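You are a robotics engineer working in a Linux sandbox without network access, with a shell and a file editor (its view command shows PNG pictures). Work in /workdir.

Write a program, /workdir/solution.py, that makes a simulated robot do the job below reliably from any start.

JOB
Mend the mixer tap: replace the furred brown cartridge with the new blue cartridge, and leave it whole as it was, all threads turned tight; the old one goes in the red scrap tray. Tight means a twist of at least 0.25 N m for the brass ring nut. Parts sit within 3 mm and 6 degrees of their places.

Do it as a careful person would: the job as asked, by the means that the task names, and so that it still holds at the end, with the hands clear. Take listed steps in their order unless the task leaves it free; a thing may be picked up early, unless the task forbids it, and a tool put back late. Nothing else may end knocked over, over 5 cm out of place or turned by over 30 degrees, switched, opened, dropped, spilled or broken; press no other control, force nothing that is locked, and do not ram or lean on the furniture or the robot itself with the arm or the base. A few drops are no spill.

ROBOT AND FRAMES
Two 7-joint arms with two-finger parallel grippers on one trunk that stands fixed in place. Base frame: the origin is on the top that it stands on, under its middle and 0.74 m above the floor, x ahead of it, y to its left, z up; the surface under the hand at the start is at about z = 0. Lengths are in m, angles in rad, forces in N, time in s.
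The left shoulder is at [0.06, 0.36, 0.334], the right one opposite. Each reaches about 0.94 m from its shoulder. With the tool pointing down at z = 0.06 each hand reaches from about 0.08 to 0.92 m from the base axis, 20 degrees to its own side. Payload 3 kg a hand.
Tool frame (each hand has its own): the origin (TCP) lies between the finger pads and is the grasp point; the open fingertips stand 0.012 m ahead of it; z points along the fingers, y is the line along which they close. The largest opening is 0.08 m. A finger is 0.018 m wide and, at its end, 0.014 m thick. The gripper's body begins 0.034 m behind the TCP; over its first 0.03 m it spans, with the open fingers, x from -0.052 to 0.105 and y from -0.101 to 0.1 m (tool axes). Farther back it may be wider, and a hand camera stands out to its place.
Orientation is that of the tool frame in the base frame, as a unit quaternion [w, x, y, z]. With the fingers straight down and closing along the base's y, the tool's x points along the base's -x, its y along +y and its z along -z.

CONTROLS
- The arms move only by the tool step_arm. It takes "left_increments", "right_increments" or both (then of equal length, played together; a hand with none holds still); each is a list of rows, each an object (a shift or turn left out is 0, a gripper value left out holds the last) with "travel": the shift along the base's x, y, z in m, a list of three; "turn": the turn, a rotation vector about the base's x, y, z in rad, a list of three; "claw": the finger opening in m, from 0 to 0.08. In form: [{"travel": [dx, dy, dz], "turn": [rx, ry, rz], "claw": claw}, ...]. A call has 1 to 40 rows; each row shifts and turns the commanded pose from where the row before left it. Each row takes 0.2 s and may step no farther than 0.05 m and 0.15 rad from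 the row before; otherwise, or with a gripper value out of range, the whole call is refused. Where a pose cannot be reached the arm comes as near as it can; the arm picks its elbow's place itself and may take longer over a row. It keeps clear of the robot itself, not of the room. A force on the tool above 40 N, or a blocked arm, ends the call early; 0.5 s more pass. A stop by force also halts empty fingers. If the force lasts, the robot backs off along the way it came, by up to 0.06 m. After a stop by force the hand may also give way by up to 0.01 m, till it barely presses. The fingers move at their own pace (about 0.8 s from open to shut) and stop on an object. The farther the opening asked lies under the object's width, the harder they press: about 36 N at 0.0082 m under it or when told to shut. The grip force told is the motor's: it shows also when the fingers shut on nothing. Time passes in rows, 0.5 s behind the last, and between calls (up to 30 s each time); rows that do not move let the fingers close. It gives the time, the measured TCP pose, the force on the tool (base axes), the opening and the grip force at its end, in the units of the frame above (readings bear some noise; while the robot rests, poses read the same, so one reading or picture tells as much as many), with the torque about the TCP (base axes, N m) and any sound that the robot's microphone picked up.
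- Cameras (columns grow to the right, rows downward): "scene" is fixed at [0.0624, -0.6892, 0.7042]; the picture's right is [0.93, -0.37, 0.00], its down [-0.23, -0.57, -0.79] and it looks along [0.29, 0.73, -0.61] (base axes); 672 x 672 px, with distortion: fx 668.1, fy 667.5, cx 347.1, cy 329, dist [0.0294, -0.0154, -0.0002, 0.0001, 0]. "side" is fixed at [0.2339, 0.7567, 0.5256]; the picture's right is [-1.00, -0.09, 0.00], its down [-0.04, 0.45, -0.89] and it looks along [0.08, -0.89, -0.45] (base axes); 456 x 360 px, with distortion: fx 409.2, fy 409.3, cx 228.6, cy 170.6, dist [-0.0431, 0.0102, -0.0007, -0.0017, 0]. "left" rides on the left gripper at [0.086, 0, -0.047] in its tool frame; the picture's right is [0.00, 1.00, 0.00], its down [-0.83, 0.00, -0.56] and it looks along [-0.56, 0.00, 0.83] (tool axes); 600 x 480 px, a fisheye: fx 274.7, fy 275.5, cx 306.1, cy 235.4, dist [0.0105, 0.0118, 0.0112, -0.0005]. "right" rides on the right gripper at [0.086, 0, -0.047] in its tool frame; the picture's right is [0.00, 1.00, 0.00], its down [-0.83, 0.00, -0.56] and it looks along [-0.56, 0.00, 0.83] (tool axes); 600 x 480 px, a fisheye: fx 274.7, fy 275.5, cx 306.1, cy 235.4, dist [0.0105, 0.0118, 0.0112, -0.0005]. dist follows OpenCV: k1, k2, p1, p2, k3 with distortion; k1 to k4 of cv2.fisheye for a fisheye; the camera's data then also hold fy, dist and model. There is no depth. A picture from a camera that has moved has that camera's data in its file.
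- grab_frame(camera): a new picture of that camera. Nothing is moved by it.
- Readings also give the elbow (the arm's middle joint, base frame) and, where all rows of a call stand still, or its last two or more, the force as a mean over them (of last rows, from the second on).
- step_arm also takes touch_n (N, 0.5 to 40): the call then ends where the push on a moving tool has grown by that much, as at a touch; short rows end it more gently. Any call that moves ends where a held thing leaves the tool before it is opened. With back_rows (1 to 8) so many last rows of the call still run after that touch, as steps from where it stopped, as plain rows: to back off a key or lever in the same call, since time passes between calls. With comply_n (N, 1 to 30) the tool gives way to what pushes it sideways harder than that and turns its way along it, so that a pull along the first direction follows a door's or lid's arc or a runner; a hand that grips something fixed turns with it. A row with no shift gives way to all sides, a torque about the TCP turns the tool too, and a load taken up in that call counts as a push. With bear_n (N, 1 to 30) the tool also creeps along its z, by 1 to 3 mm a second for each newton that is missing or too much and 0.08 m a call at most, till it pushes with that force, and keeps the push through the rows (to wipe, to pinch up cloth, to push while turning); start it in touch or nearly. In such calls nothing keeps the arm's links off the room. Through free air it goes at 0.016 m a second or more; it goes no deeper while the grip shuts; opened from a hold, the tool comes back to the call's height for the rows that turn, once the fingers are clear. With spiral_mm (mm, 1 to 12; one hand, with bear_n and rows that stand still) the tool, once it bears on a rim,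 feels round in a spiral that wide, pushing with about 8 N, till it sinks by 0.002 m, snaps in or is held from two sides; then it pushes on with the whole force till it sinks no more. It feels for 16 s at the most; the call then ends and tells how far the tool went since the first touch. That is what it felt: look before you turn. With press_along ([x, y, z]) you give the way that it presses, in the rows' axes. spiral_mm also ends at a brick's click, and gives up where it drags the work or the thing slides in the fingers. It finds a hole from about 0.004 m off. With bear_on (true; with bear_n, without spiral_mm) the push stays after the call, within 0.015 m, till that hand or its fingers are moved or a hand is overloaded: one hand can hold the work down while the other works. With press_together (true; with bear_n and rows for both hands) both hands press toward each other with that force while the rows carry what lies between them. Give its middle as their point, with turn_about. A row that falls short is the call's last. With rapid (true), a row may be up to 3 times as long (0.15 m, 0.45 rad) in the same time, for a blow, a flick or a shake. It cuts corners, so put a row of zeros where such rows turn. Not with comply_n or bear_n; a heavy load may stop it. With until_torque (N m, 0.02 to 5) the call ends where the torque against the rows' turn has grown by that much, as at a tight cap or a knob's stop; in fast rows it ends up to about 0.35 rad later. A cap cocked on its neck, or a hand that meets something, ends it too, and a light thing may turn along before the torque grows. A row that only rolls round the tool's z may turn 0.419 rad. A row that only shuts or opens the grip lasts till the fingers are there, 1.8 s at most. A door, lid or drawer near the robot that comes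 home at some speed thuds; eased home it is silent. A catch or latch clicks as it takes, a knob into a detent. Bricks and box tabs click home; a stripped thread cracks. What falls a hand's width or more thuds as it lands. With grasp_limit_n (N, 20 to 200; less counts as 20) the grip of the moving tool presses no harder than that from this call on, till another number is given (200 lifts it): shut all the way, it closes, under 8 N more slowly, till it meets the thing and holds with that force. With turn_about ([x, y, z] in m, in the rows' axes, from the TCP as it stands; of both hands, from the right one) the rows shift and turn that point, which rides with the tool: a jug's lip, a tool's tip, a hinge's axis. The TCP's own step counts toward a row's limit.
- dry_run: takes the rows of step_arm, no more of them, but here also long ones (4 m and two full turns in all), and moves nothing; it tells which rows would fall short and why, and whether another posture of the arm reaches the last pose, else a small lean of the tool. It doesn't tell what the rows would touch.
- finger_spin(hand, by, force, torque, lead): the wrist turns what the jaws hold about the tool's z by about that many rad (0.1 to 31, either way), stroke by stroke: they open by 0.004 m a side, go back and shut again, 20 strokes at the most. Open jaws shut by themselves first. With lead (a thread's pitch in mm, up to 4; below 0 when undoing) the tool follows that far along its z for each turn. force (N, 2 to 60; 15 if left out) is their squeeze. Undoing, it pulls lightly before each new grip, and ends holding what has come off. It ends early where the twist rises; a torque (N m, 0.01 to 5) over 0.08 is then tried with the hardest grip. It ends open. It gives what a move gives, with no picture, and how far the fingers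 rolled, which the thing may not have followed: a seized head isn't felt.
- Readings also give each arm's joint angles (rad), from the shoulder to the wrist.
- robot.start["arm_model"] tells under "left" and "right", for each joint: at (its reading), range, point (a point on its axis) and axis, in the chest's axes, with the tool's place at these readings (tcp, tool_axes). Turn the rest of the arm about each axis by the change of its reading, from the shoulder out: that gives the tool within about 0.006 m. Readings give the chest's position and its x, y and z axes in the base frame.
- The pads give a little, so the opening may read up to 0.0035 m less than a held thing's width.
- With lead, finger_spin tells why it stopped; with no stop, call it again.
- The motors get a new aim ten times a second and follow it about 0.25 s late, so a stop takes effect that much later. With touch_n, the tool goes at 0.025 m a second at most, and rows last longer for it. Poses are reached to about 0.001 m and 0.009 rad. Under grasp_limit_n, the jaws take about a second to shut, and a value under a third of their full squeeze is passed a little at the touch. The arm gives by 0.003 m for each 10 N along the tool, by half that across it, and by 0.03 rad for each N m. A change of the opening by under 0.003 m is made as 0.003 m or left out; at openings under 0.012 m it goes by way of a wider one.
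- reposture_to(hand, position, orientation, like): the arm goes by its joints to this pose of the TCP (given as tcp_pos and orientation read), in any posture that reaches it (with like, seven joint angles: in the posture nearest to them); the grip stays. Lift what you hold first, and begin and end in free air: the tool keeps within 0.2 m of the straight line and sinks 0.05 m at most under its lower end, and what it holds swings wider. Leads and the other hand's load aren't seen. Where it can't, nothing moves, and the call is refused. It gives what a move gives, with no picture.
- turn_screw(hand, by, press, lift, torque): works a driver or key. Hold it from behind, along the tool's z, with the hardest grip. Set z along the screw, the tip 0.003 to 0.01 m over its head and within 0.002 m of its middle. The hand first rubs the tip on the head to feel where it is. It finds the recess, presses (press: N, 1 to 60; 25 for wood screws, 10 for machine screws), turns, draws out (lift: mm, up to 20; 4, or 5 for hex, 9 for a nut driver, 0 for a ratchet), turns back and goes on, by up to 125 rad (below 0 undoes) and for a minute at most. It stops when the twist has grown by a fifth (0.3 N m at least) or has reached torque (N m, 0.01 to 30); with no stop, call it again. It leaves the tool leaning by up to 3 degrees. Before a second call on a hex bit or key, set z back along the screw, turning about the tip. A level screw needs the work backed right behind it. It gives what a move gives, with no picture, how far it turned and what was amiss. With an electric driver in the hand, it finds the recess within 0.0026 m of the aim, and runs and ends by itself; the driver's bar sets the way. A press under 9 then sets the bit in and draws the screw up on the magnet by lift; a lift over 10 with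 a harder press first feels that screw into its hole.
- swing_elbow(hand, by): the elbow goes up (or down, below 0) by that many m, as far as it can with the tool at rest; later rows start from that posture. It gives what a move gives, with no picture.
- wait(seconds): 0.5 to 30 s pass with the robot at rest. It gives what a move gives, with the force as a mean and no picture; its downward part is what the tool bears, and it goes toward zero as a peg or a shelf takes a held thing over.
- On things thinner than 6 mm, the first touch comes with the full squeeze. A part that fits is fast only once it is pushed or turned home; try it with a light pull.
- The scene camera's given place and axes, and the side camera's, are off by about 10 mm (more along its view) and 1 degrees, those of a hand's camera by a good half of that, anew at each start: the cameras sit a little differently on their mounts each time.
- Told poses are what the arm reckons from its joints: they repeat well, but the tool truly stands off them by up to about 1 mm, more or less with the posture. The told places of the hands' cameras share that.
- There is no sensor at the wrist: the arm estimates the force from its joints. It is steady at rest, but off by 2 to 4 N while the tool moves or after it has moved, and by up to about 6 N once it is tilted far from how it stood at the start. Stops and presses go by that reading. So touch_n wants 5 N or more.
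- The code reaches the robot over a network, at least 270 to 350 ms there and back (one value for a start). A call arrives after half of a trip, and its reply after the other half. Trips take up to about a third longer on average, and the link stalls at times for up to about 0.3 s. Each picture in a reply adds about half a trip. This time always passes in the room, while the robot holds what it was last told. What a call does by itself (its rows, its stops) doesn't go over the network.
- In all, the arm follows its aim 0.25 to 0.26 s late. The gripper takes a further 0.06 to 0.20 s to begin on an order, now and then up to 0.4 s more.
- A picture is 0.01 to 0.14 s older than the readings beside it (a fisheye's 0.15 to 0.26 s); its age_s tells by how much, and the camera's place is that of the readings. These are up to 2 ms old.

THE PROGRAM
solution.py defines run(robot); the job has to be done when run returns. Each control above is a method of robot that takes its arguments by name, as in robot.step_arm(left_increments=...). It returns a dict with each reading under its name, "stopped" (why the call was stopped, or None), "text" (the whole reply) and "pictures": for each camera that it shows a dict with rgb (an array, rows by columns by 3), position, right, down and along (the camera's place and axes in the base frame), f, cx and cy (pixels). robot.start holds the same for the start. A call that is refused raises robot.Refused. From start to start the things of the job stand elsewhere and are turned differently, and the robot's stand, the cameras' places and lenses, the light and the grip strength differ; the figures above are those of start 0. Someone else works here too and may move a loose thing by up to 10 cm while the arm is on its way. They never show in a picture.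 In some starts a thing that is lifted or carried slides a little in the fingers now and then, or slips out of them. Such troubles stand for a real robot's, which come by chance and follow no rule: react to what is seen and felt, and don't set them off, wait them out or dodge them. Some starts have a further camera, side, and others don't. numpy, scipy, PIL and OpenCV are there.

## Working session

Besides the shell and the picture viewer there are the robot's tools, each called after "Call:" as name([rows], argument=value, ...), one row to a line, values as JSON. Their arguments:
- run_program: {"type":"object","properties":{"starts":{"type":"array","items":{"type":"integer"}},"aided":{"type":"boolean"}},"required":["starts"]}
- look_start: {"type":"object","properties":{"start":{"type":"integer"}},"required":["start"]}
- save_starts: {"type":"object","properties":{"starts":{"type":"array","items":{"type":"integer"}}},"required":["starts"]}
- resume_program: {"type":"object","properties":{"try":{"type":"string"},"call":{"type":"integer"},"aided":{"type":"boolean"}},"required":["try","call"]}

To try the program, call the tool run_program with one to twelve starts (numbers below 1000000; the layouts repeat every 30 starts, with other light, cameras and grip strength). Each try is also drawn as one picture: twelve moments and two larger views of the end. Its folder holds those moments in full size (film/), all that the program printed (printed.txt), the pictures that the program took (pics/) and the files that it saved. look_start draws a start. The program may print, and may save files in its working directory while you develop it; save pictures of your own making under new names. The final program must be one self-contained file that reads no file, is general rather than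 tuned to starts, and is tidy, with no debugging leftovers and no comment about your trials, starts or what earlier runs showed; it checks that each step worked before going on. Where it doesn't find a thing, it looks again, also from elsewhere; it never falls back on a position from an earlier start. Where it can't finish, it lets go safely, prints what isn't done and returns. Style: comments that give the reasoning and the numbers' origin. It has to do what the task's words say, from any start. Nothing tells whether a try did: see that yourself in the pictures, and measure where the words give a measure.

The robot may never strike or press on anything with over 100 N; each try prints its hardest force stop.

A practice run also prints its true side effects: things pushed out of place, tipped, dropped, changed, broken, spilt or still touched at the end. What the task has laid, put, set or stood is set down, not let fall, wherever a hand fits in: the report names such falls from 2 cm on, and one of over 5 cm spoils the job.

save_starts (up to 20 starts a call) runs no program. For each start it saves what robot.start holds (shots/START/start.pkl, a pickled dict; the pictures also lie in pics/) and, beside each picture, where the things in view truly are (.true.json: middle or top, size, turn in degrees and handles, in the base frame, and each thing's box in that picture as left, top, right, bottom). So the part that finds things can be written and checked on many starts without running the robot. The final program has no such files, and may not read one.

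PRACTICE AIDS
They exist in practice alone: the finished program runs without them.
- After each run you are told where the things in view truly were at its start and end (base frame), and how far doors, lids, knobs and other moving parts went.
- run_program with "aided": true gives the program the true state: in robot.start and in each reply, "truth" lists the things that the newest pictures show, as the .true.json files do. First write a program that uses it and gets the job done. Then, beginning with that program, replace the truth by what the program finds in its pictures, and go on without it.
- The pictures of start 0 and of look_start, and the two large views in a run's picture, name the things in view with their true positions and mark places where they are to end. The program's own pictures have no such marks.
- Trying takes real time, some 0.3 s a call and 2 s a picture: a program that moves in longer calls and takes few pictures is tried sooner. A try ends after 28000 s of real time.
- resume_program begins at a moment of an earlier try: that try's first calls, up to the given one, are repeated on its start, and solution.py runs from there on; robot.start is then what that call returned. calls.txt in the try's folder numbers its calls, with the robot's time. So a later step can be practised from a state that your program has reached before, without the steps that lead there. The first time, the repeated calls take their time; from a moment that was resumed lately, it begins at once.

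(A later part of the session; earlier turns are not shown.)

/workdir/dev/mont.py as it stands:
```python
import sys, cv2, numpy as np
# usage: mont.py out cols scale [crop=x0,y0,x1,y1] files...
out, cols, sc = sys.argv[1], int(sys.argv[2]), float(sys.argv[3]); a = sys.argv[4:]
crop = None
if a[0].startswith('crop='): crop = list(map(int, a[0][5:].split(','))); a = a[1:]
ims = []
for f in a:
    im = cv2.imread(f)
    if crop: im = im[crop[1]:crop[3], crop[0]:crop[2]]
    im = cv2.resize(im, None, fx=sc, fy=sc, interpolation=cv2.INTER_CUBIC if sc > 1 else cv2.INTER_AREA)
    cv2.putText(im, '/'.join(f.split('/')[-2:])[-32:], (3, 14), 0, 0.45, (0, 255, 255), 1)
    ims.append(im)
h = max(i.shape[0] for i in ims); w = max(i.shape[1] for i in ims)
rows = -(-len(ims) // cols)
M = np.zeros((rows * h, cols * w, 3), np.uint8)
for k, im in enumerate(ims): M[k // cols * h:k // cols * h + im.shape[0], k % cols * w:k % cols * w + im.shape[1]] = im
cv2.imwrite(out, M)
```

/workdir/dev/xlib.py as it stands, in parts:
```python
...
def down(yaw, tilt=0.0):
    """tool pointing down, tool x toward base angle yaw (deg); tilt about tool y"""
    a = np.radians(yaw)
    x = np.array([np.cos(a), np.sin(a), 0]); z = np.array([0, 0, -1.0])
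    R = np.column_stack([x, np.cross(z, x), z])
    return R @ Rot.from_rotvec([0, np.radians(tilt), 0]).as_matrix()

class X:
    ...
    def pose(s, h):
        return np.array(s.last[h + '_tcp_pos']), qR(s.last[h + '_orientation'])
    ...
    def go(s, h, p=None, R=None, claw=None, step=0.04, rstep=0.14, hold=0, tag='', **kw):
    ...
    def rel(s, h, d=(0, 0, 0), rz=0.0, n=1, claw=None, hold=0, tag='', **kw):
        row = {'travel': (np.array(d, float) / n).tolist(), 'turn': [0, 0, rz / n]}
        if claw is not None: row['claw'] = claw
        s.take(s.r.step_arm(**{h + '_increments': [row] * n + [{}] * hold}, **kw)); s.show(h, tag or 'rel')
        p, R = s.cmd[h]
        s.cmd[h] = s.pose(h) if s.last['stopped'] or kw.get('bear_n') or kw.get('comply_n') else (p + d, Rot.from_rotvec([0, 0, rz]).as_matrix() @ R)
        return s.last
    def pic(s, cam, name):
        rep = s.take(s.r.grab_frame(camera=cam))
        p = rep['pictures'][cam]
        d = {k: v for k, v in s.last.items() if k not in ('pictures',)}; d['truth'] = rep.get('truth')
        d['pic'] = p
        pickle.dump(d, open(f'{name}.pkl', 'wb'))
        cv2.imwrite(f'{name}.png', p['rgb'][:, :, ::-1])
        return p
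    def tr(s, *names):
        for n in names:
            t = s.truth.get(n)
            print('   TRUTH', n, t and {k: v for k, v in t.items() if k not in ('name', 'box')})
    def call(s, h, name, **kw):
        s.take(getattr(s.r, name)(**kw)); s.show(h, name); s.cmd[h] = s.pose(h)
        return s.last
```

Call:
resume_program(try="runs/006_start3", call=28, aided=true)

```text
start 3: the program ran to its end; ended at 87 s after 32 calls; force stops 0; side effects: tap nut is still touched; picture: runs/007_start3/film.png
truly, at the start (base frame, m): spare mixer tap middle [0.32, -0.04, 0.069], turned -102.0 degrees; blue cartridge middle [0.346, 0.225, 0.039], turned -90.0 degrees; chrome dome middle [0.331, 0.013, 0.143], turned -102.0 degrees; chrome lever middle [0.323, -0.024, 0.18], turned -102.0 degrees; tap scrap top [0.358, -0.288, 0.004], turned -125.0 degrees; mixer tap leaflet middle [0.589, 0.159, 0.133], turned -100.0 degrees; red scrap tray middle [0.358, -0.288, 0.013], turned -125.0 degrees; white spares tray middle [0.348, 0.225, 0.007], turned -90.0 degrees
truly, at the end (base frame, m): spare mixer tap middle [0.32, -0.04, 0.069], turned -102.0 degrees; blue cartridge middle [0.346, 0.225, 0.039], turned -90.0 degrees; brass ring nut middle [0.331, 0.013, 0.143], turned 52.0 degrees; chrome dome middle [0.52, -0.36, 0.023], turned -102.0 degrees; chrome lever middle [0.492, -0.209, 0.008], turned -101.0 degrees; furred brown cartridge middle [0.329, 0.013, 0.147], turned -102.0 degrees; tap scrap top [0.358, -0.288, 0.004], turned -125.0 degrees; white spares tray middle [0.348, 0.225, 0.007], turned -90.0 degrees; mixer tap leaflet middle [0.589, 0.159, 0.133], turned -100.0 degrees; red scrap tray middle [0.358, -0.288, 0.013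], turned -125.0 degrees
-1.3] T=[0.31, 0.1, 0.11] w=0.08 g=0.2 j7=0.564 stop=None
[62.7] go right p=[0.33   0.0127 0.1504] yaw=-160.0 z=[ 0.001 -0.004 -1.   ] F=[1.2, 1.4, -0.2] T=[-0.16, 0.19, -0.02] w=0.065 g=0.2 j7=0.654 stop=None
[65.0] grip right p=[0.3302 0.0124 0.1508] yaw=-160.1 z=[-0.001 -0.004 -1.   ] F=[3.3, -1.3, -0.5] T=[-0.12, 0.31, -0.03] w=0.0498 g=39.8 j7=0.654 stop=None
[67.0] turn right p=[0.3303 0.0124 0.1508] yaw=-157.0 z=[-0.001 -0.004 -1.   ] F=[-1.0, -3.5, 2.0] T=[-0.29, 0.09, 0.09] w=0.0498 g=39.5 j7=0.6 stop=None
[68.5] turn right p=[0.3303 0.0124 0.1508] yaw=-154.3 z=[-0.003 -0.005 -1.   ] F=[-1.2, -2.7, 0.2] T=[0.52, 0.3, 0.04] w=0.0498 g=40.4 j7=0.55 stop=None
[69.9] turn right p=[0.3303 0.0123 0.1508] yaw=-151.3 z=[-0.005 -0.005 -1.   ] F=[-0.1, -3.0, 0.1] T=[0.41, 0.51, 0.11] w=0.0498 g=39.7 j7=0.496 stop=None
[71.3] turn right p=[0.3304 0.0123 0.1508] yaw=-148.4 z=[-0.001 -0.002 -1.   ] F=[-0.8, -3.1, 0.8] T=[0.37, 0.55, 0.02] w=0.0498 g=39.8 j7=0.449 stop=None
[72.8] turn right p=[0.3304 0.0123 0.1507] yaw=-145.3 z=[-0.003 -0.005 -1.   ] F=[-1.9, -4.9, 0.3] T=[0.45, 0.32, -0.06] w=0.0498 g=39.6 j7=0.394 stop=None
[74.2] turn right p=[0.3304 0.0123 0.1507] yaw=-142.7 z=[ 0.001 -0.002 -1.   ] F=[0.3, -5.5, 1.2] T=[0.06, -0.21, 0.01] w=0.0498 g=40.4 j7=0.351 stop=None
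[76.3] turn right p=[0.3307 0.0123 0.1506] yaw=-119.6 z=[ 0.001 -0.002 -1.   ] F=[0.4, -8.0, 2.4] T=[0.47, 0.29, 0.17] w=0.0498 g=40.1 j7=-0.049 stop=None
[78.3] turn right p=[0.3309 0.0122 0.1507] yaw=-96.8 z=[-0.    -0.003 -1.   ] F=[2.9, -3.3, 0.4] T=[-0.01, 0.07, -0.15] w=0.0498 g=39.7 j7=-0.443 stop=None
[80.3] turn right p=[0.3312 0.0123 0.1508] yaw=-74.2 z=[ 0.    -0.003 -1.   ] F=[1.8, -4.4, 1.7] T=[-0.02, 0.43, 0.05] w=0.0498 g=39.6 j7=-0.833 stop=None
[82.4] turn right p=[0.3315 0.0123 0.1509] yaw=-51.1 z=[ 0.003 -0.004 -1.   ] F=[1.7, -4.3, 3.3] T=[-0.21, 0.15, 0.01] w=0.0498 g=39.3 j7=-1.229 stop=None
[84.4] turn right p=[0.3317 0.0125 0.151 ] yaw=-28.2 z=[-0.002  0.    -1.   ] F=[3.5, -2.6, 1.8] T=[-0.39, 0.16, 0.08] w=0.0498 g=39.4 j7=-1.634 stop=None
[86.5] turn right p=[0.3317 0.0127 0.151 ] yaw=-5.0 z=[ 0. -0. -1.] F=[5.2, -0.9, 2.0] T=[-0.48, 0.18, -0.07] w=0.0498 g=39.9 j7=-2.028 stop=None
   TRUTH brass ring nut {'centre': [0.331, 0.013, 0.143], 'size': [0.05, 0.05, 0.028], 'yaw': 52.0, 'tilt': 0, 'foot_top_z': [0.129, 0.157]}
   TRUTH spare mixer tap {'centre': [0.32, -0.04, 0.069], 'size': [0.239, 0.16, 0.138], 'yaw': -102.0, 'tilt': 0, 'foot_top_z': [0.0, 0.138]}
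```

```bash
cd /workdir/runs/007_start3; head -n 14 printed.txt | cut -c1-200; python3 ../../dev/mont.py /tmp/a.png 3 1 d5.png d7.png n0.png n1.png n2.png n4.png
```

```text
[41.7] go right p=[0.3303 0.0131 0.2303] yaw=-159.7 z=[-0.002  0.002 -1.   ] F=[1.5, -0.7, -0.5] T=[0.01, 0.2, -0.21] w=0.056 g=40.1 j7=0.518 stop=None
[43.3] go right p=[0.3308 0.0132 0.2601] yaw=-159.7 z=[-0.002  0.002 -1.   ] F=[2.0, -0.4, -1.4] T=[0.0, 0.14, -0.09] w=0.056 g=40.6 j7=0.494 stop=None
[46.5] go right p=[ 0.5198 -0.3604  0.2597] yaw=-160.0 z=[-0.002 -0.002 -1.   ] F=[1.0, -2.3, -1.6] T=[0.29, 0.09, -0.13] w=0.056 g=39.6 j7=-0.339 stop=None
[48.5] go right p=[ 0.5195 -0.3599  0.0398] yaw=-160.0 z=[-0.002 -0.002 -1.   ] F=[0.8, -1.3, -1.7] T=[0.03, 0.02, -0.04] w=0.056 g=39.6 j7=-0.37 stop=None
[50.2] setdown right p=[ 0.5204 -0.3599  0.0279] yaw=-160.0 z=[-0.002 -0.    -1.   ] F=[1.6, -0.4, -0.9] T=[0.09, 0.16, -0.11] w=0.056 g=40.2 j7=-0.372 stop=stopped in row 1 (right hand): the force on
      stopped in row 1 (right hand): the force on the tool changed by as much as was asked; the commanded pose now lies on the row's line, as far along as the tool got
[52.6] rel right p=[ 0.5205 -0.36    0.0279] yaw=-160.0 z=[-0.002 -0.002 -1.   ] F=[2.0, -0.7, -0.9] T=[0.15, 0.19, -0.06] w=0.08 g=0.1 j7=-0.372 stop=None
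[53.8] go right p=[ 0.5194 -0.3592  0.1003] yaw=-160.0 z=[ 0.    -0.002 -1.   ] F=[1.0, -1.7, -0.1] T=[0.19, 0.09, -0.19] w=0.08 g=0.1 j7=-0.356 stop=None
   TRUTH chrome dome {'centre': [0.52, -0.36, 0.023], 'size': [0.056, 0.056, 0.046], 'yaw': -102.0, 'tilt': 0, 'foot_top_z': [0.0, 0.046]}
[56.0] go right p=[ 0.5198 -0.3599  0.2597] yaw=-160.0 z=[ 0.    -0.002 -1.   ] F=[0.9, -2.6, -0.7] T=[0.25, 0.11, -0.13] w=0.08 g=0.0 j7=-0.339 stop=None
[59.2] go right p=[0.3305 0.0134 0.2595] yaw=-160.0 z=[ 0.001 -0.004 -1.   ] F=[1.7, -0.8, 1.0] T=[0.02, 0.09, -0.17] w=0.08 g=0.1 j7=0.506 stop=None
[60.9] go right p=[0.3311 0.0126 0.1994] yaw=-160.0 z=[ 0.001 -0.004 -1.   ] F=[1.0, -2.4, -1.3] T=[0.31, 0.1, 0.11] w=0.08 g=0.2 j7=0.564 stop=None
[62.7] go right p=[0.33   0.0127 0.1504] yaw=-160.0 z=[ 0.001 -0.004 -1.   ] F=[1.2, 1.4, -0.2] T=[-0.16, 0.19, -0.02] w=0.065 g=0.2 j7=0.654 stop=None
[65.0] grip right p=[0.3302 0.0124 0.1508] yaw=-160.1 z=[-0.001 -0.004 -1.   ] F=[3.3, -1.3, -0.5] T=[-0.12, 0.31, -0.03] w=0.0498 g=39.8 j7=0.654 stop=None
```

View /tmp/a.png

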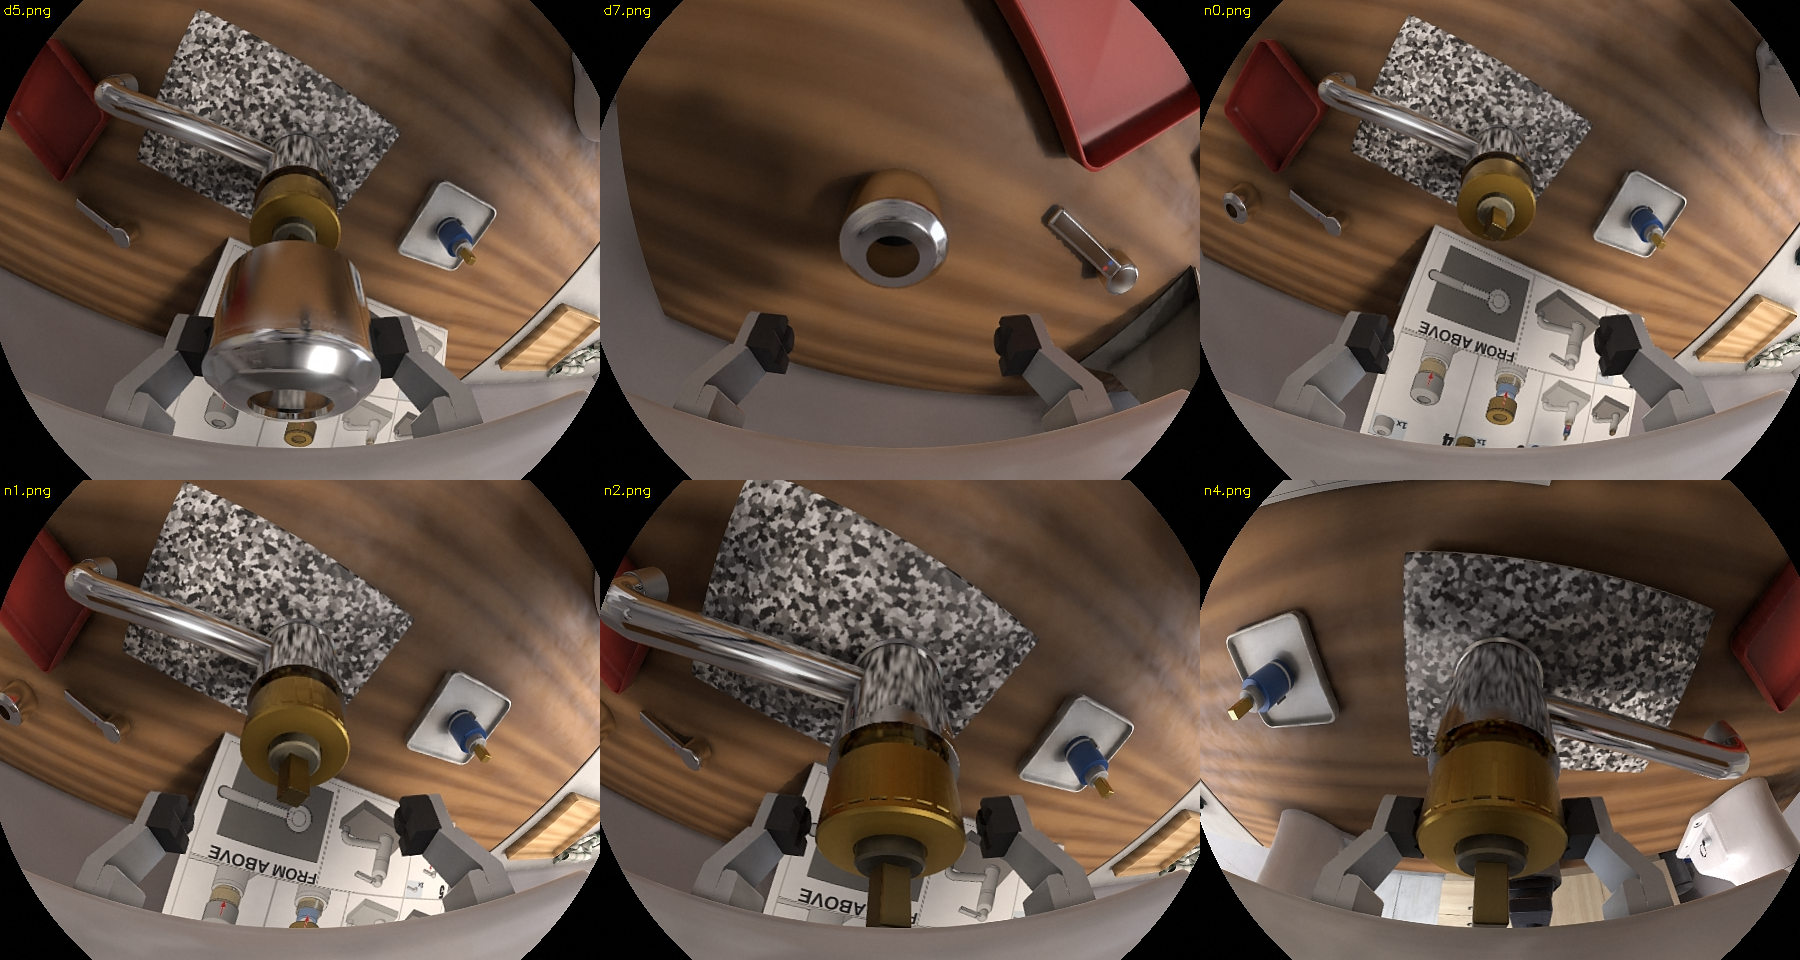

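```bash
cd /workdir/dev && tail -4 ../runs/007_start3/calls.txt; cat > e4.py <<'EOF'
def run(robot):
    x = X(robot); h = 'right'
    d = np.array([0.331, 0.013, 0]); yaw = -102
    R = down(250)
    x.rel(h, claw=0.062, hold=2)
    x.go(h, d + [0, 0, 0.152], R)
    for i in range(8):
        x.call(h, 'finger_spin', hand=h, by=-3.14, force=25, lead=-2)
        x.pic(h, f'n5_{i}'); x.tr('brass ring nut')
        if x.last['right_width'] < 0.052: break
    print(x.last['text'])
    p = x.pose(h)[0]
    x.go(h, d + [0, 0, 0.23], R, step=0.01); x.pic(h, 'n6'); x.tr('brass ring nut')
EOF
cat xlib.py e4.py > ../solution.py
```

```text
57 82.4 s step_arm
58 84.4 s step_arm
59 86.5 s step_arm
60 86.8 s grab_frame
```

Call:
resume_program(try="runs/007_start3", call=59, aided=true)

```text
start 3: the program crashed; ended at 210 s after 15 calls; force stops 0; side effects: tap nut is still touched; picture: runs/008_start3/film.png
truly, at the start (base frame, m): spare mixer tap middle [0.32, -0.04, 0.069], turned -102.0 degrees; blue cartridge middle [0.346, 0.225, 0.039], turned -90.0 degrees; chrome dome middle [0.331, 0.013, 0.143], turned -102.0 degrees; chrome lever middle [0.323, -0.024, 0.18], turned -102.0 degrees; tap scrap top [0.358, -0.288, 0.004], turned -125.0 degrees; mixer tap leaflet middle [0.589, 0.159, 0.133], turned -100.0 degrees; red scrap tray middle [0.358, -0.288, 0.013], turned -125.0 degrees; white spares tray middle [0.348, 0.225, 0.007], turned -90.0 degrees
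truly, at the end (base frame, m): spare mixer tap middle [0.32, -0.04, 0.069], turned -102.0 degrees; blue cartridge middle [0.346, 0.225, 0.039], turned -90.0 degrees; brass ring nut middle [0.33, 0.013, 0.178], turned 116.0 degrees; chrome dome middle [0.52, -0.36, 0.023], turned -102.0 degrees; chrome lever middle [0.492, -0.209, 0.008], turned -101.0 degrees; furred brown cartridge middle [0.329, 0.014, 0.147], turned -102.0 degrees; tap scrap top [0.358, -0.288, 0.004], turned -125.0 degrees; white spares tray middle [0.348, 0.225, 0.007], turned -90.0 degrees; mixer tap leaflet middle [0.589, 0.159, 0.133], turned -100.0 degrees; red scrap tray middle [0.358, -0.288, 0.013], turned -125.0 degrees
er_spin right p=[0.3308 0.0126 0.154 ] yaw=70.7 z=[-0.001 -0.006 -1.   ] F=[0.6, -0.1, 0.2] T=[-0.08, 0.2, -0.07] w=0.0747 g=0.0 j7=-3.271 stop=None
      fingers rolled: -3.142 | strokes: 2
   TRUTH brass ring nut {'centre': [0.331, 0.013, 0.146], 'size': [0.05, 0.05, 0.028], 'yaw': -127.0, 'tilt': 0, 'foot_top_z': [0.132, 0.16]}
[206.3] finger_spin right p=[0.3305 0.0126 0.16  ] yaw=70.9 z=[ 0.003 -0.008 -1.   ] F=[-0.1, -1.3, -0.8] T=[0.09, 0.02, -0.15] w=0.0498 g=24.2 j7=-3.295 stop=it has come off its thread and is still held
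      fingers rolled: -3.142 | strokes: 2 | stopped: it has come off its thread and is still held
   TRUTH brass ring nut {'centre': [0.331, 0.013, 0.152], 'size': [0.05, 0.05, 0.028], 'yaw': 53.0, 'tilt': 1, 'foot_top_z': [0.138, 0.167]}
clock: 206.3
left_tcp_pos: [0.5852, 0.2592, 0.3819]
left_orientation: [0.0, -0.001, 1.0, 0.001]
left_force: [0.0, -0.5, 0.2]
left_torque: [-0.03, -0.02, -0.22]
left_width: 0.08
left_grip_force: 0.0
left_joint angles: [0.079, -0.073, 0.108, 2.025, 0.007, 1.19, 0.185]
left_elbow: [0.118, 0.3459, 0.6549]
right_tcp_pos: [0.3305, 0.0126, 0.16]
right_orientation: [0.004, 0.815, 0.58, -0.001]
right_force: [-0.1, -1.3, -0.8]
right_torque: [0.09, 0.02, -0.15]
right_width: 0.0498
right_grip_force: 24.2
right_joint angles: [-0.208, 0.11, 1.131, 2.522, -0.192, 0.585, -3.295]
right_elbow: [0.1432, -0.301, 0.644]
chest position: [0.0001, -0.0001, 0.334]
chest axes: [[1.0, 0.0, 0.0], [0.0, 1.0, 0.0], [0.0, 0.0, 1.0]]
fingers rolled: -3.142
strokes: 2
stopped: it has come off its thread and is still held
[209.9] go right p=[0.3309 0.0132 0.1852] yaw=133.8 z=[ 0.007 -0.003 -1.   ] F=[1.1, -0.5, 0.6] T=[0.29, 0.01, -0.15] w=0.0496 g=39.6 j7=-3.641 stop=None
      right hand out of reach, approached as far as the arm can: row 9 (row 9: joint 2, 7 at its end (1 is at the shoulder); short by 0.003 m and 0.122 rad)
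Traceback (most recent call last):
  File "solution.py", line 83, in run
    x.go(h, d + [0, 0, 0.23], R, step=0.01); x.pic(h, 'n6'); x.tr('brass ring nut')
    ~~~~^^^^^^^^^^^^^^^^^^^^^^^^^^^^^^^^^^^
  File "solution.py", line 47, in go
    if 'out of reach' in s.last['text']: raise RuntimeError('reach')
                                         ^^^^^^^^^^^^^^^^^^^^^^^^^^^
RuntimeError: reach
```

```bash
cd /workdir/runs/008_start3; cat printed.txt | cut -c1-420 | head -40
```

```text
[89.0] rel right p=[0.3316 0.0128 0.1509] yaw=-5.0 z=[-0.002  0.    -1.   ] F=[0.2, 0.0, 1.8] T=[-0.03, 0.15, -0.05] w=0.0617 g=0.0 j7=-2.032 stop=None
[92.6] go right p=[0.3309 0.0132 0.1525] yaw=-110.4 z=[ 0.004 -0.002 -1.   ] F=[0.1, -0.7, -0.8] T=[0.11, 0.07, -0.07] w=0.0617 g=0.0 j7=-0.206 stop=None
[103.8] finger_spin right p=[0.331  0.0125 0.153 ] yaw=69.9 z=[-0.001  0.002 -1.   ] F=[1.1, -1.2, 0.7] T=[0.23, 0.28, -0.2] w=0.0747 g=0.1 j7=-3.339 stop=None
      fingers rolled: -3.142 | strokes: 2
   TRUTH brass ring nut {'centre': [0.331, 0.013, 0.143], 'size': [0.05, 0.05, 0.028], 'yaw': -128.0, 'tilt': 0, 'foot_top_z': [0.129, 0.157]}
[124.6] finger_spin right p=[0.3309 0.0132 0.1531] yaw=70.4 z=[ 0.003 -0.005 -1.   ] F=[0.3, 0.0, 0.0] T=[-0.03, -0.11, 0.0] w=0.0747 g=0.0 j7=-3.253 stop=None
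      fingers rolled: -3.142 | strokes: 2
   TRUTH brass ring nut {'centre': [0.331, 0.013, 0.144], 'size': [0.05, 0.05, 0.028], 'yaw': 52.0, 'tilt': 0, 'foot_top_z': [0.13, 0.158]}
[145.4] finger_spin right p=[0.3308 0.0124 0.1536] yaw=70.7 z=[-0.002 -0.001 -1.   ] F=[1.7, -0.7, 0.6] T=[0.07, 0.26, -0.15] w=0.0747 g=0.1 j7=-3.276 stop=None
      fingers rolled: -3.142 | strokes: 2
   TRUTH brass ring nut {'centre': [0.331, 0.013, 0.145], 'size': [0.05, 0.05, 0.028], 'yaw': -127.0, 'tilt': 0, 'foot_top_z': [0.131, 0.159]}
[166.2] finger_spin right p=[0.3309 0.0131 0.154 ] yaw=70.7 z=[-0.    -0.003 -1.   ] F=[2.0, -0.9, -0.7] T=[0.11, 0.33, -0.17] w=0.0747 g=0.0 j7=-3.264 stop=None
      fingers rolled: -3.142 | strokes: 2
   TRUTH brass ring nut {'centre': [0.331, 0.013, 0.146], 'size': [0.05, 0.05, 0.028], 'yaw': 53.0, 'tilt': 0, 'foot_top_z': [0.132, 0.16]}
[187.5] finger_spin right p=[0.3308 0.0126 0.154 ] yaw=70.7 z=[-0.001 -0.006 -1.   ] F=[0.6, -0.1, 0.2] T=[-0.08, 0.2, -0.07] w=0.0747 g=0.0 j7=-3.271 stop=None
      fingers rolled: -3.142 | strokes: 2
   TRUTH brass ring nut {'centre': [0.331, 0.013, 0.146], 'size': [0.05, 0.05, 0.028], 'yaw': -127.0, 'tilt': 0, 'foot_top_z': [0.132, 0.16]}
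[206.3] finger_spin right p=[0.3305 0.0126 0.16  ] yaw=70.9 z=[ 0.003 -0.008 -1.   ] F=[-0.1, -1.3, -0.8] T=[0.09, 0.02, -0.15] w=0.0498 g=24.2 j7=-3.295 stop=it has come off its thread and is still held
      fingers rolled: -3.142 | strokes: 2 | stopped: it has come off its thread and is still held
   TRUTH brass ring nut {'centre': [0.331, 0.013, 0.152], 'size': [0.05, 0.05, 0.028], 'yaw': 53.0, 'tilt': 1, 'foot_top_z': [0.138, 0.167]}
clock: 206.3
left_tcp_pos: [0.5852, 0.2592, 0.3819]
left_orientation: [0.0, -0.001, 1.0, 0.001]
left_force: [0.0, -0.5, 0.2]
left_torque: [-0.03, -0.02, -0.22]
left_width: 0.08
left_grip_force: 0.0
left_joint angles: [0.079, -0.073, 0.108, 2.025, 0.007, 1.19, 0.185]
left_elbow: [0.118, 0.3459, 0.6549]
right_tcp_pos: [0.3305, 0.0126, 0.16]
right_orientation: [0.004, 0.815, 0.58, -0.001]
right_force: [-0.1, -1.3, -0.8]
right_torque: [0.09, 0.02, -0.15]
right_width: 0.0498
right_grip_force: 24.2
right_joint angles: [-0.208, 0.11, 1.131, 2.522, -0.192, 0.585, -3.295]
right_elbow: [0.1432, -0.301, 0.644]
chest position: [0.0001, -0.0001, 0.334]
chest axes: [[1.0, 0.0, 0.0], [0.0, 1.0, 0.0], [0.0, 0.0, 1.0]]
fingers rolled: -3.142
```

```bash
cd /workdir/dev && tail -4 ../runs/008_start3/calls.txt; cat > e5.py <<'EOF'
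def run(robot):
    x = X(robot); h = 'right'
    d = np.array([0.331, 0.013, 0]); yaw = -102
    x.rel(h, [0, 0, 0.07], n=7, claw=0.0)
    x.go(h, d + [0, 0, 0.26], down(-50))
    R = down(200)
    x.go(h, d + [0, 0, 0.26], R); x.pic(h, 'n6')
    P = np.array([0.42, -0.45, 0])
    x.go(h, P + [0, 0, 0.26], R)
    x.go(h, P + [0, 0, 0.04], R)
    x.go(h, P + [0, 0, 0.0], R, touch_n=6, tag='setdown')
    x.rel(h, claw=0.08, hold=2)
    x.go(h, P + [0, 0, 0.1], R); x.pic(h, 'n7'); x.tr('brass ring nut')
    x.go(h, P + [0, 0, 0.26], R, claw=0.08)
    R = down(yaw - 90)
    x.go(h, d + [0, 0, 0.26], R); x.pic(h, 'c0')
    x.go(h, d + [0, 0, 0.2], R); x.pic(h, 'c1')
    x.go(h, d + [0, 0, 0.153], R, claw=0.055); x.pic(h, 'c2')
    x.rel(h, claw=0.0, hold=2, tag='grip', grasp_limit_n=200); x.pic(h, 'c3')
    for i in range(4):
        x.rel(h, [0, 0, 0.002], hold=2, tag='pull')
    x.rel(h, [0, 0, 0.03], n=6, hold=2, tag='pull')
    x.pic(h, 'c4'); x.tr('furred brown cartridge', 'spare mixer tap')
    x.go(h, d + [0, 0, 0.26], R); x.pic(h, 'c5')
    P = np.array([0.358, -0.288, 0])
    x.go(h, P + [0, 0, 0.26], R)
    x.go(h, P + [0, 0, 0.06], R)
    x.go(h, P + [0, 0, 0.03], R, touch_n=6, tag='setdown')
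    x.rel(h, claw=0.06, hold=2)
    x.go(h, P + [0, 0, 0.12], R); x.pic(h, 'c6'); x.tr('furred brown cartridge')
    x.go(h, P + [0, 0, 0.26], R, claw=0.08)
    x.go(h, d + [0, 0, 0.26], R)
    x.go(h, d + [0, 0, 0.2], R); x.pic(h, 's0')
    x.go(h, d + [0, 0, 0.15], R); x.pic(h, 's1')
    x.go(h, d + [0.06, -0.013, 0.17], R); x.pic(h, 's2')
    x.go(h, d + [0, 0, 0.17], R)
    x.go(h, d + [0, 0, 0.17], down(yaw))
    x.go(h, d + [0, 0, 0.17], down(yaw + 90));  x.pic(h, 's3')
EOF
cat xlib.py e5.py > ../solution.py
```

```text
71 187.8 s grab_frame
72 206.3 s finger_spin
73 206.6 s grab_frame
74 209.9 s step_arm
```

Call:
resume_program(try="runs/008_start3", call=72, aided=true)

```text
start 3: the program ran to its end; ended at 279 s after 45 calls; force stops 0; side effects: none; picture: runs/009_start3/film.png
truly, at the start (base frame, m): spare mixer tap middle [0.32, -0.04, 0.069], turned -102.0 degrees; blue cartridge middle [0.346, 0.225, 0.039], turned -90.0 degrees; chrome dome middle [0.331, 0.013, 0.143], turned -102.0 degrees; chrome lever middle [0.323, -0.024, 0.18], turned -102.0 degrees; tap scrap top [0.358, -0.288, 0.004], turned -125.0 degrees; mixer tap leaflet middle [0.589, 0.159, 0.133], turned -100.0 degrees; red scrap tray middle [0.358, -0.288, 0.013], turned -125.0 degrees; white spares tray middle [0.348, 0.225, 0.007], turned -90.0 degrees
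truly, at the end (base frame, m): spare mixer tap middle [0.32, -0.04, 0.069], turned -102.0 degrees; blue cartridge middle [0.346, 0.225, 0.039], turned -90.0 degrees; brass ring nut middle [0.425, -0.454, 0.014], turned -176.0 degrees; chrome dome middle [0.52, -0.36, 0.023], turned -102.0 degrees; chrome lever middle [0.492, -0.209, 0.008], turned -101.0 degrees; furred brown cartridge middle [0.357, -0.287, 0.039], turned -94.0 degrees; tap scrap top [0.358, -0.288, 0.004], turned -125.0 degrees; white spares tray middle [0.348, 0.225, 0.007], turned -90.0 degrees; mixer tap leaflet middle [0.589, 0.159, 0.133], turned -100.0 degrees; red scrap tray middle [0.358, -0.288, 0.013], turned -125.0 degrees
4 stop=None
[253.0] go right p=[ 0.3579 -0.2879  0.2602] yaw=168.2 z=[ 0.002  0.004 -1.   ] F=[0.8, 1.6, -0.4] T=[-0.11, 0.22, -0.05] w=0.0338 g=39.5 j7=-0.145 stop=None
[255.1] go right p=[ 0.3587 -0.2883  0.0605] yaw=167.8 z=[-0.    -0.002 -1.   ] F=[1.6, -0.7, -1.5] T=[0.06, 0.2, 0.02] w=0.0336 g=39.9 j7=-0.354 stop=None
[256.9] setdown right p=[ 0.3589 -0.2875  0.0461] yaw=167.8 z=[-0.    -0.002 -1.   ] F=[0.9, 0.0, 2.0] T=[0.06, 0.03, -0.02] w=0.0336 g=39.4 j7=-0.483 stop=stopped in row 1 (right hand): the force on the tool changed by as much as was asked; the commanded pose now lies on the row's line, as far along as the tool got
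      stopped in row 1 (right hand): the force on the tool changed by as much as was asked; the commanded pose now lies on the row's line, as far along as the tool got
[258.8] rel right p=[ 0.3589 -0.2875  0.0461] yaw=167.8 z=[-0.    -0.002 -1.   ] F=[1.0, -0.1, 1.1] T=[0.06, 0.08, -0.03] w=0.0597 g=0.1 j7=-0.485 stop=None
[260.4] go right p=[ 0.3568 -0.2885  0.1197] yaw=168.2 z=[ 0.002 -0.    -1.   ] F=[1.4, -1.1, 1.7] T=[0.28, 0.18, -0.21] w=0.0597 g=0.1 j7=-0.209 stop=None
   TRUTH furred brown cartridge {'centre': [0.357, -0.287, 0.039], 'size': [0.035, 0.038, 0.07], 'yaw': -94.0, 'tilt': 0, 'foot_top_z': [0.004, 0.074]}
[262.5] go right p=[ 0.3571 -0.2886  0.26  ] yaw=168.3 z=[ 0.004 -0.    -1.   ] F=[0.6, -0.1, -0.4] T=[0.1, 0.1, -0.11] w=0.0796 g=0.1 j7=-0.129 stop=None
[265.0] go right p=[0.3297 0.0133 0.2601] yaw=168.1 z=[ 0.004 -0.002 -1.   ] F=[0.0, -0.7, 0.9] T=[0.0, 0.0, -0.14] w=0.0796 g=0.0 j7=0.475 stop=None
[266.2] go right p=[0.3295 0.0129 0.1994] yaw=168.2 z=[ 0.     0.002 -1.   ] F=[1.0, -0.2, 0.6] T=[0.12, 0.29, 0.17] w=0.0796 g=0.1 j7=0.433 stop=None
[268.0] go right p=[0.3302 0.0125 0.1492] yaw=168.1 z=[ 0.002  0.002 -1.   ] F=[1.2, -1.3, -0.2] T=[0.14, 0.01, 0.1] w=0.0796 g=0.0 j7=0.389 stop=None
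[269.8] go right p=[ 3.903e-01 -3.000e-04  1.694e-01] yaw=168.2 z=[ 0.  0. -1.] F=[0.8, -1.1, 0.8] T=[0.14, 0.13, -0.08] w=0.0796 g=0.0 j7=0.318 stop=None
[271.5] go right p=[0.3308 0.0121 0.1697] yaw=168.1 z=[ 0.006  0.003 -1.   ] F=[0.1, -1.5, 0.1] T=[0.37, 0.01, -0.09] w=0.0796 g=0.2 j7=0.405 stop=None
[274.8] go right p=[0.3306 0.0126 0.1695] yaw=-101.6 z=[-0.003  0.003 -1.   ] F=[1.1, -0.6, -0.8] T=[0.04, 0.17, -0.16] w=0.0796 g=0.0 j7=-1.019 stop=None
[278.0] go right p=[0.3303 0.0129 0.1696] yaw=-11.8 z=[-0.003 -0.006 -1.   ] F=[0.1, -2.2, -0.6] T=[0.38, 0.16, -0.09] w=0.0796 g=0.2 j7=-2.255 stop=None
```

```bash
cd /workdir/runs/009_start3; head -n 24 printed.txt | cut -c1-180; python3 ../../dev/mont.py /tmp/a.png 4 1.6 crop=150,100,450,460 n6.png c1.png c2.png c4.png s0.png s1.png s2.png s3.png
```

```text
[208.5] rel right p=[0.3307 0.0125 0.2309] yaw=70.9 z=[ 0.003 -0.008 -1.   ] F=[0.5, -3.2, -1.1] T=[0.44, 0.08, -0.25] w=0.0496 g=39.8 j7=-3.636 stop=None
[212.6] go right p=[0.3305 0.0129 0.2606] yaw=-49.7 z=[ 0.003 -0.003 -1.   ] F=[0.5, -0.5, -1.1] T=[0.13, 0.02, -0.27] w=0.0496 g=40.0 j7=-1.785 stop=None
[216.3] go right p=[0.3309 0.0125 0.2607] yaw=-159.6 z=[ 0.    -0.002 -1.   ] F=[0.2, -1.2, -0.3] T=[0.18, 0.13, 0.03] w=0.0496 g=40.1 j7=-0.115 stop=None
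[220.2] go right p=[ 0.4192 -0.4505  0.2603] yaw=-159.6 z=[-0.002 -0.002 -1.   ] F=[0.5, -0.6, -1.0] T=[-0.07, 0.1, -0.12] w=0.0496 g=39.3 j7=-1.026 stop=None
[223.1] go right p=[ 0.4195 -0.4504  0.0406] yaw=-159.7 z=[ 0.    -0.002 -1.   ] F=[0.1, -0.5, 1.5] T=[0.05, 0.12, -0.16] w=0.011 g=0.0 j7=0.108 stop=stopped in row 6 (right hand):
      stopped in row 6 (right hand): the held thing left the tool; the commanded pose is now the measured one
[223.8] setdown right p=[ 0.4195 -0.4505  0.0401] yaw=-159.7 z=[ 0.    -0.002 -1.   ] F=[0.1, -0.6, 3.6] T=[0.1, 0.14, -0.15] w=0.0 g=30.8 j7=0.112 stop=stopped in row 1 (right han
      stopped in row 1 (right hand): the held thing left the tool; the commanded pose is now the measured one
[226.0] rel right p=[ 0.4194 -0.4506  0.0403] yaw=-159.7 z=[ 0.    -0.002 -1.   ] F=[0.5, -0.9, 1.5] T=[0.07, 0.2, -0.1] w=0.08 g=0.1 j7=0.108 stop=None
[227.4] go right p=[ 0.4196 -0.4504  0.0996] yaw=-159.7 z=[ 0.  0. -1.] F=[1.1, -2.6, 0.0] T=[0.2, 0.06, -0.19] w=0.08 g=0.0 j7=-0.426 stop=None
   TRUTH brass ring nut {'centre': [0.425, -0.454, 0.014], 'size': [0.05, 0.05, 0.028], 'yaw': -176.0, 'tilt': 0, 'foot_top_z': [0.0, 0.028]}
[230.3] go right p=[ 0.4195 -0.4494  0.2605] yaw=-160.0 z=[ 0.004  0.001 -1.   ] F=[0.5, -2.0, 0.5] T=[0.15, 0.2, -0.42] w=0.08 g=0.1 j7=-1.042 stop=None
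[233.7] go right p=[0.3309 0.0134 0.2599] yaw=168.2 z=[ 0.002 -0.    -1.   ] F=[1.7, 0.0, -1.5] T=[0.11, 0.11, 0.03] w=0.08 g=0.0 j7=0.412 stop=None
[235.4] go right p=[0.3314 0.0126 0.2006] yaw=168.2 z=[ 0.002  0.002 -1.   ] F=[1.2, -1.9, 0.6] T=[0.13, 0.02, 0.03] w=0.08 g=0.1 j7=0.398 stop=None
[237.2] go right p=[0.3312 0.0127 0.1532] yaw=168.2 z=[ 0.002  0.002 -1.   ] F=[1.0, -1.5, 1.7] T=[0.24, 0.06, 0.21] w=0.0549 g=0.1 j7=0.374 stop=None
[239.6] grip right p=[0.3311 0.0132 0.1532] yaw=168.2 z=[ 0.004  0.002 -1.   ] F=[1.0, -1.7, 1.8] T=[0.32, 0.06, 0.12] w=0.0338 g=40.3 j7=0.374 stop=None
[241.5] pull right p=[0.3311 0.013  0.1552] yaw=168.2 z=[ 0.004  0.002 -1.   ] F=[0.7, -1.4, 0.9] T=[0.09, 0.08, -0.14] w=0.0338 g=39.9 j7=0.375 stop=None
[243.0] pull right p=[0.3313 0.0132 0.1571] yaw=168.2 z=[ 0.004  0.002 -1.   ] F=[0.7, -1.3, 0.4] T=[0.11, 0.15, -0.21] w=0.0338 g=39.7 j7=0.379 stop=None
[244.4] pull right p=[0.3313 0.0134 0.159 ] yaw=168.2 z=[ 0.004  0.002 -1.   ] F=[1.1, -1.9, 0.4] T=[0.18, 0.11, -0.31] w=0.0338 g=40.1 j7=0.38 stop=None
[245.8] pull right p=[0.3313 0.0131 0.1609] yaw=168.2 z=[ 0.004  0.002 -1.   ] F=[0.6, -2.0, 0.7] T=[0.39, 0.13, -0.32] w=0.0338 g=40.2 j7=0.382 stop=None
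[248.3] pull right p=[0.3313 0.0127 0.1914] yaw=168.2 z=[ 0.004  0.002 -1.   ] F=[0.4, -0.4, -0.2] T=[-0.02, 0.13, -0.17] w=0.0338 g=40.6 j7=0.408 stop=None
   TRUTH furred brown cartridge {'centre': [0.329, 0.014, 0.185], 'size': [0.035, 0.038, 0.07], 'yaw': -102.0, 'tilt': 0, 'foot_top_z': [0.15, 0.22]}
   TRUTH spare mixer tap {'centre': [0.32, -0.04, 0.069], 'size': [0.239, 0.16, 0.138], 'yaw': -102.0, 'tilt': 0, 'foot_top_z': [0.0, 0.138]}
[250.1] go right p=[0.3315 0.0129 0.2604] yaw=168.2 z=[ 0.004  0.002 -1.   ] F=[1.6, 0.3, -1.9] T=[0.18, 0.31, -0.17] w=0.0338 g=40.0 j7=0.454 stop=None
```

View /tmp/a.png

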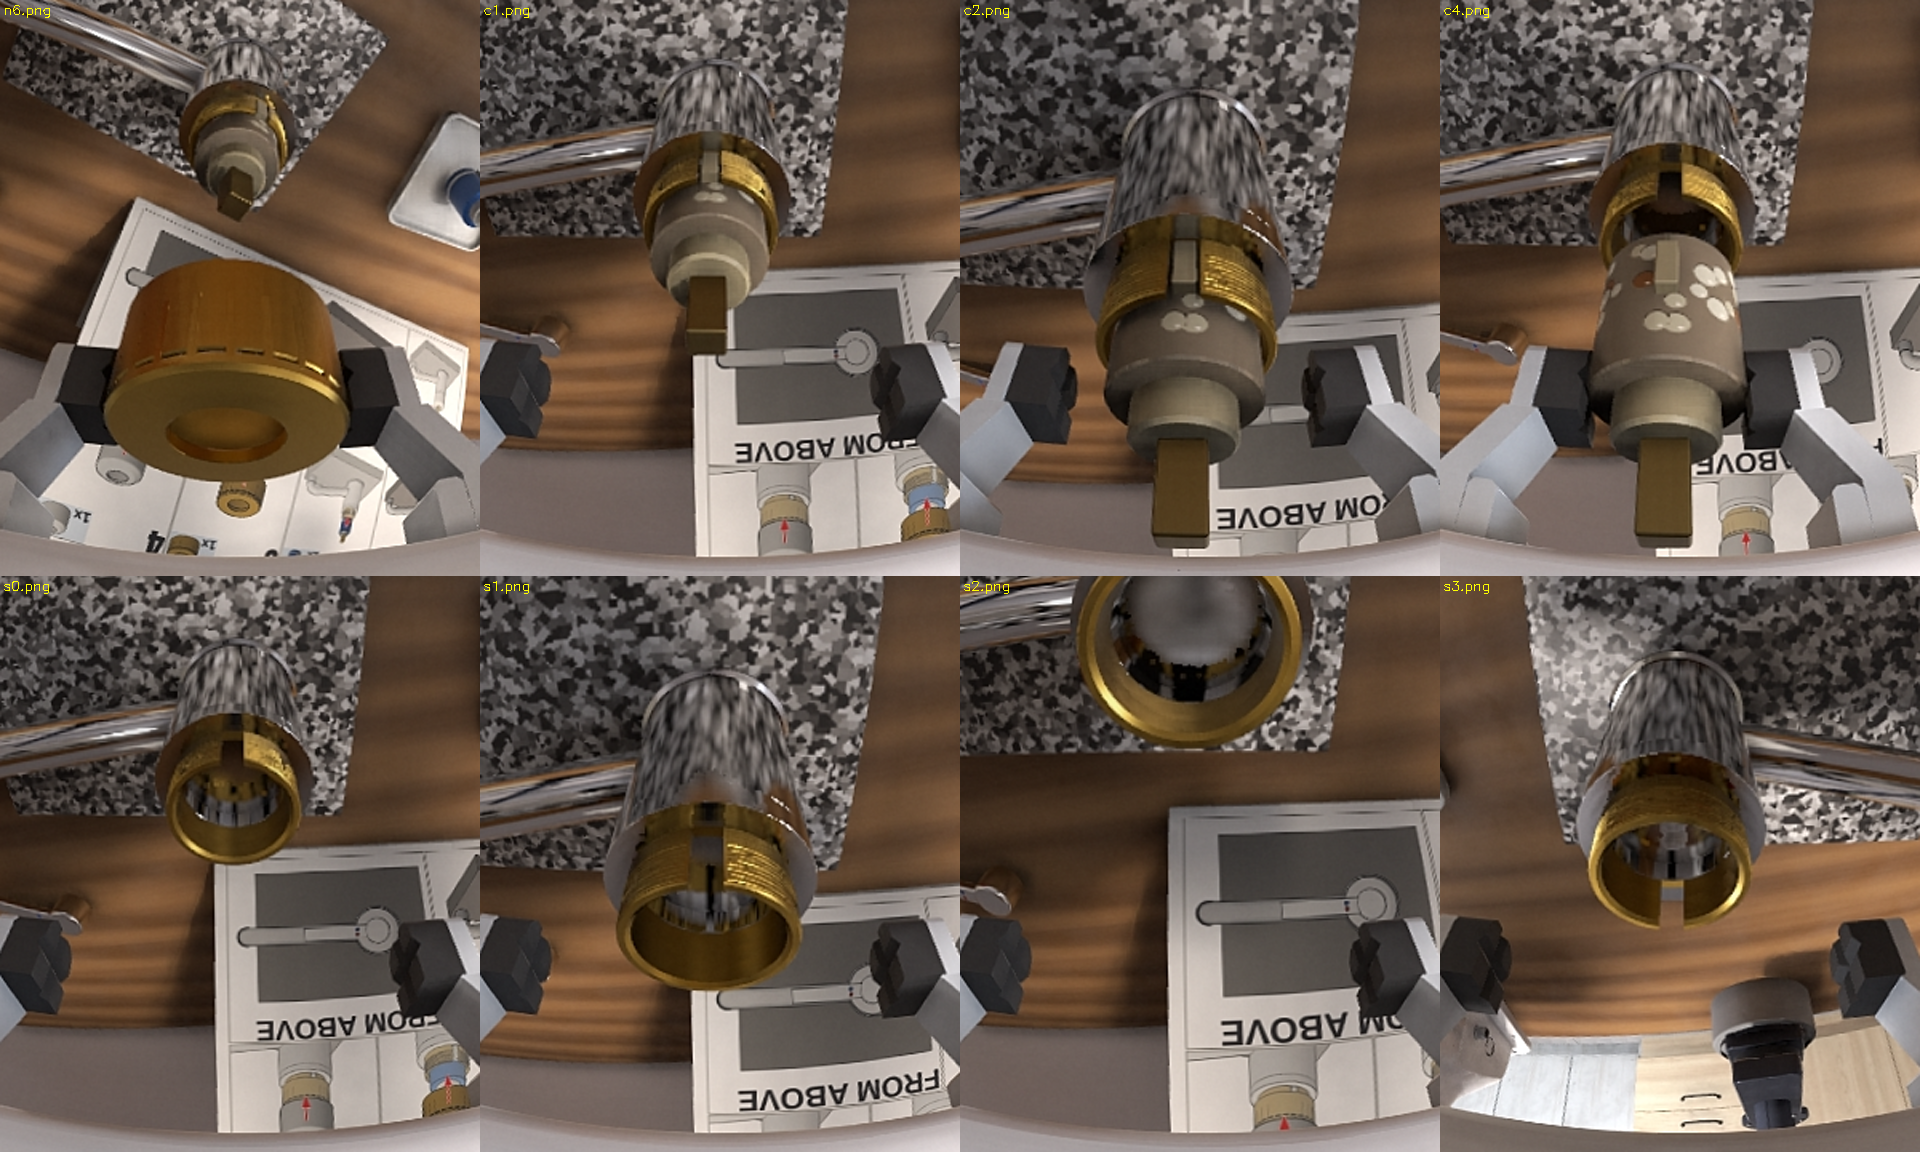

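```bash
cd /workdir/dev && tail -2 ../runs/009_start3/calls.txt; cat > e6.py <<'EOF'
def run(robot):
    x = X(robot); h = 'right'
    d = np.array([0.331, 0.013, 0]); yaw = -102
    x.go(h, d + [0, 0, 0.26], down(-100))
    x.go(h, d + [0, 0, 0.26], down(180))
    x.go('left', [0.45, 0.5, 0.4], down(180))
    B = np.array([0.348, 0.225, 0]); R = down(180)
    x.go(h, B + [0, 0, 0.26], R)
    x.go(h, B + [0, 0, 0.12], R); x.pic(h, 'b0')
    x.go(h, B + [0, 0, 0.045], R, claw=0.055); x.pic(h, 'b1')
    x.rel(h, claw=0.0, hold=2, tag='grip', grasp_limit_n=200); x.pic(h, 'b2')
    x.go(h, B + [0, 0, 0.24], R, step=0.025)
    R = down(yaw - 90)
    x.go(h, d + [0, 0, 0.24], R, step=0.025)
    x.go(h, d + [0, 0, 0.186], R, step=0.025); x.pic(h, 'b3'); x.tr('blue cartridge')
    x.go(h, d + [0, 0, 0.148], R, touch_n=8, tag='insert'); x.pic(h, 'b4'); x.tr('blue cartridge')
    x.rel(h, hold=5, bear_n=15, tag='bear'); x.pic(h, 'b5'); x.tr('blue cartridge')
    x.rel(h, claw=0.055, hold=2)
    x.go(h, d + [0, 0, 0.2], R); x.pic(h, 'b6'); x.tr('blue cartridge')
    x.go(h, d + [0, 0, 0.26], R, claw=0.08)
    N = np.array([0.425, -0.454, 0]); R = down(200)
    x.go(h, N + [0, 0, 0.26], R)
    x.go(h, N + [0, 0, 0.1], R, step=0.025)
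    x.go(h, N + [0, 0, 0.022], R, step=0.02, claw=0.07)
    x.rel(h, claw=0.0, hold=2, tag='grip', grasp_limit_n=200); x.pic(h, 'm0')
    x.go(h, N + [0, 0, 0.24], R, step=0.025)
    R = down(300)
    x.go(h, d + [0, 0, 0.24], R, step=0.025)
    x.go(h, d + [0, 0, 0.21], R, step=0.025); x.pic(h, 'm1'); x.tr('brass ring nut')
    x.go(h, d + [0, 0, 0.15], R, touch_n=6, tag='nut on'); x.pic(h, 'm2'); x.tr('brass ring nut')
EOF
cat xlib.py e6.py > ../solution.py
```

```text
116 278.0 s step_arm
117 278.3 s grab_frame
```

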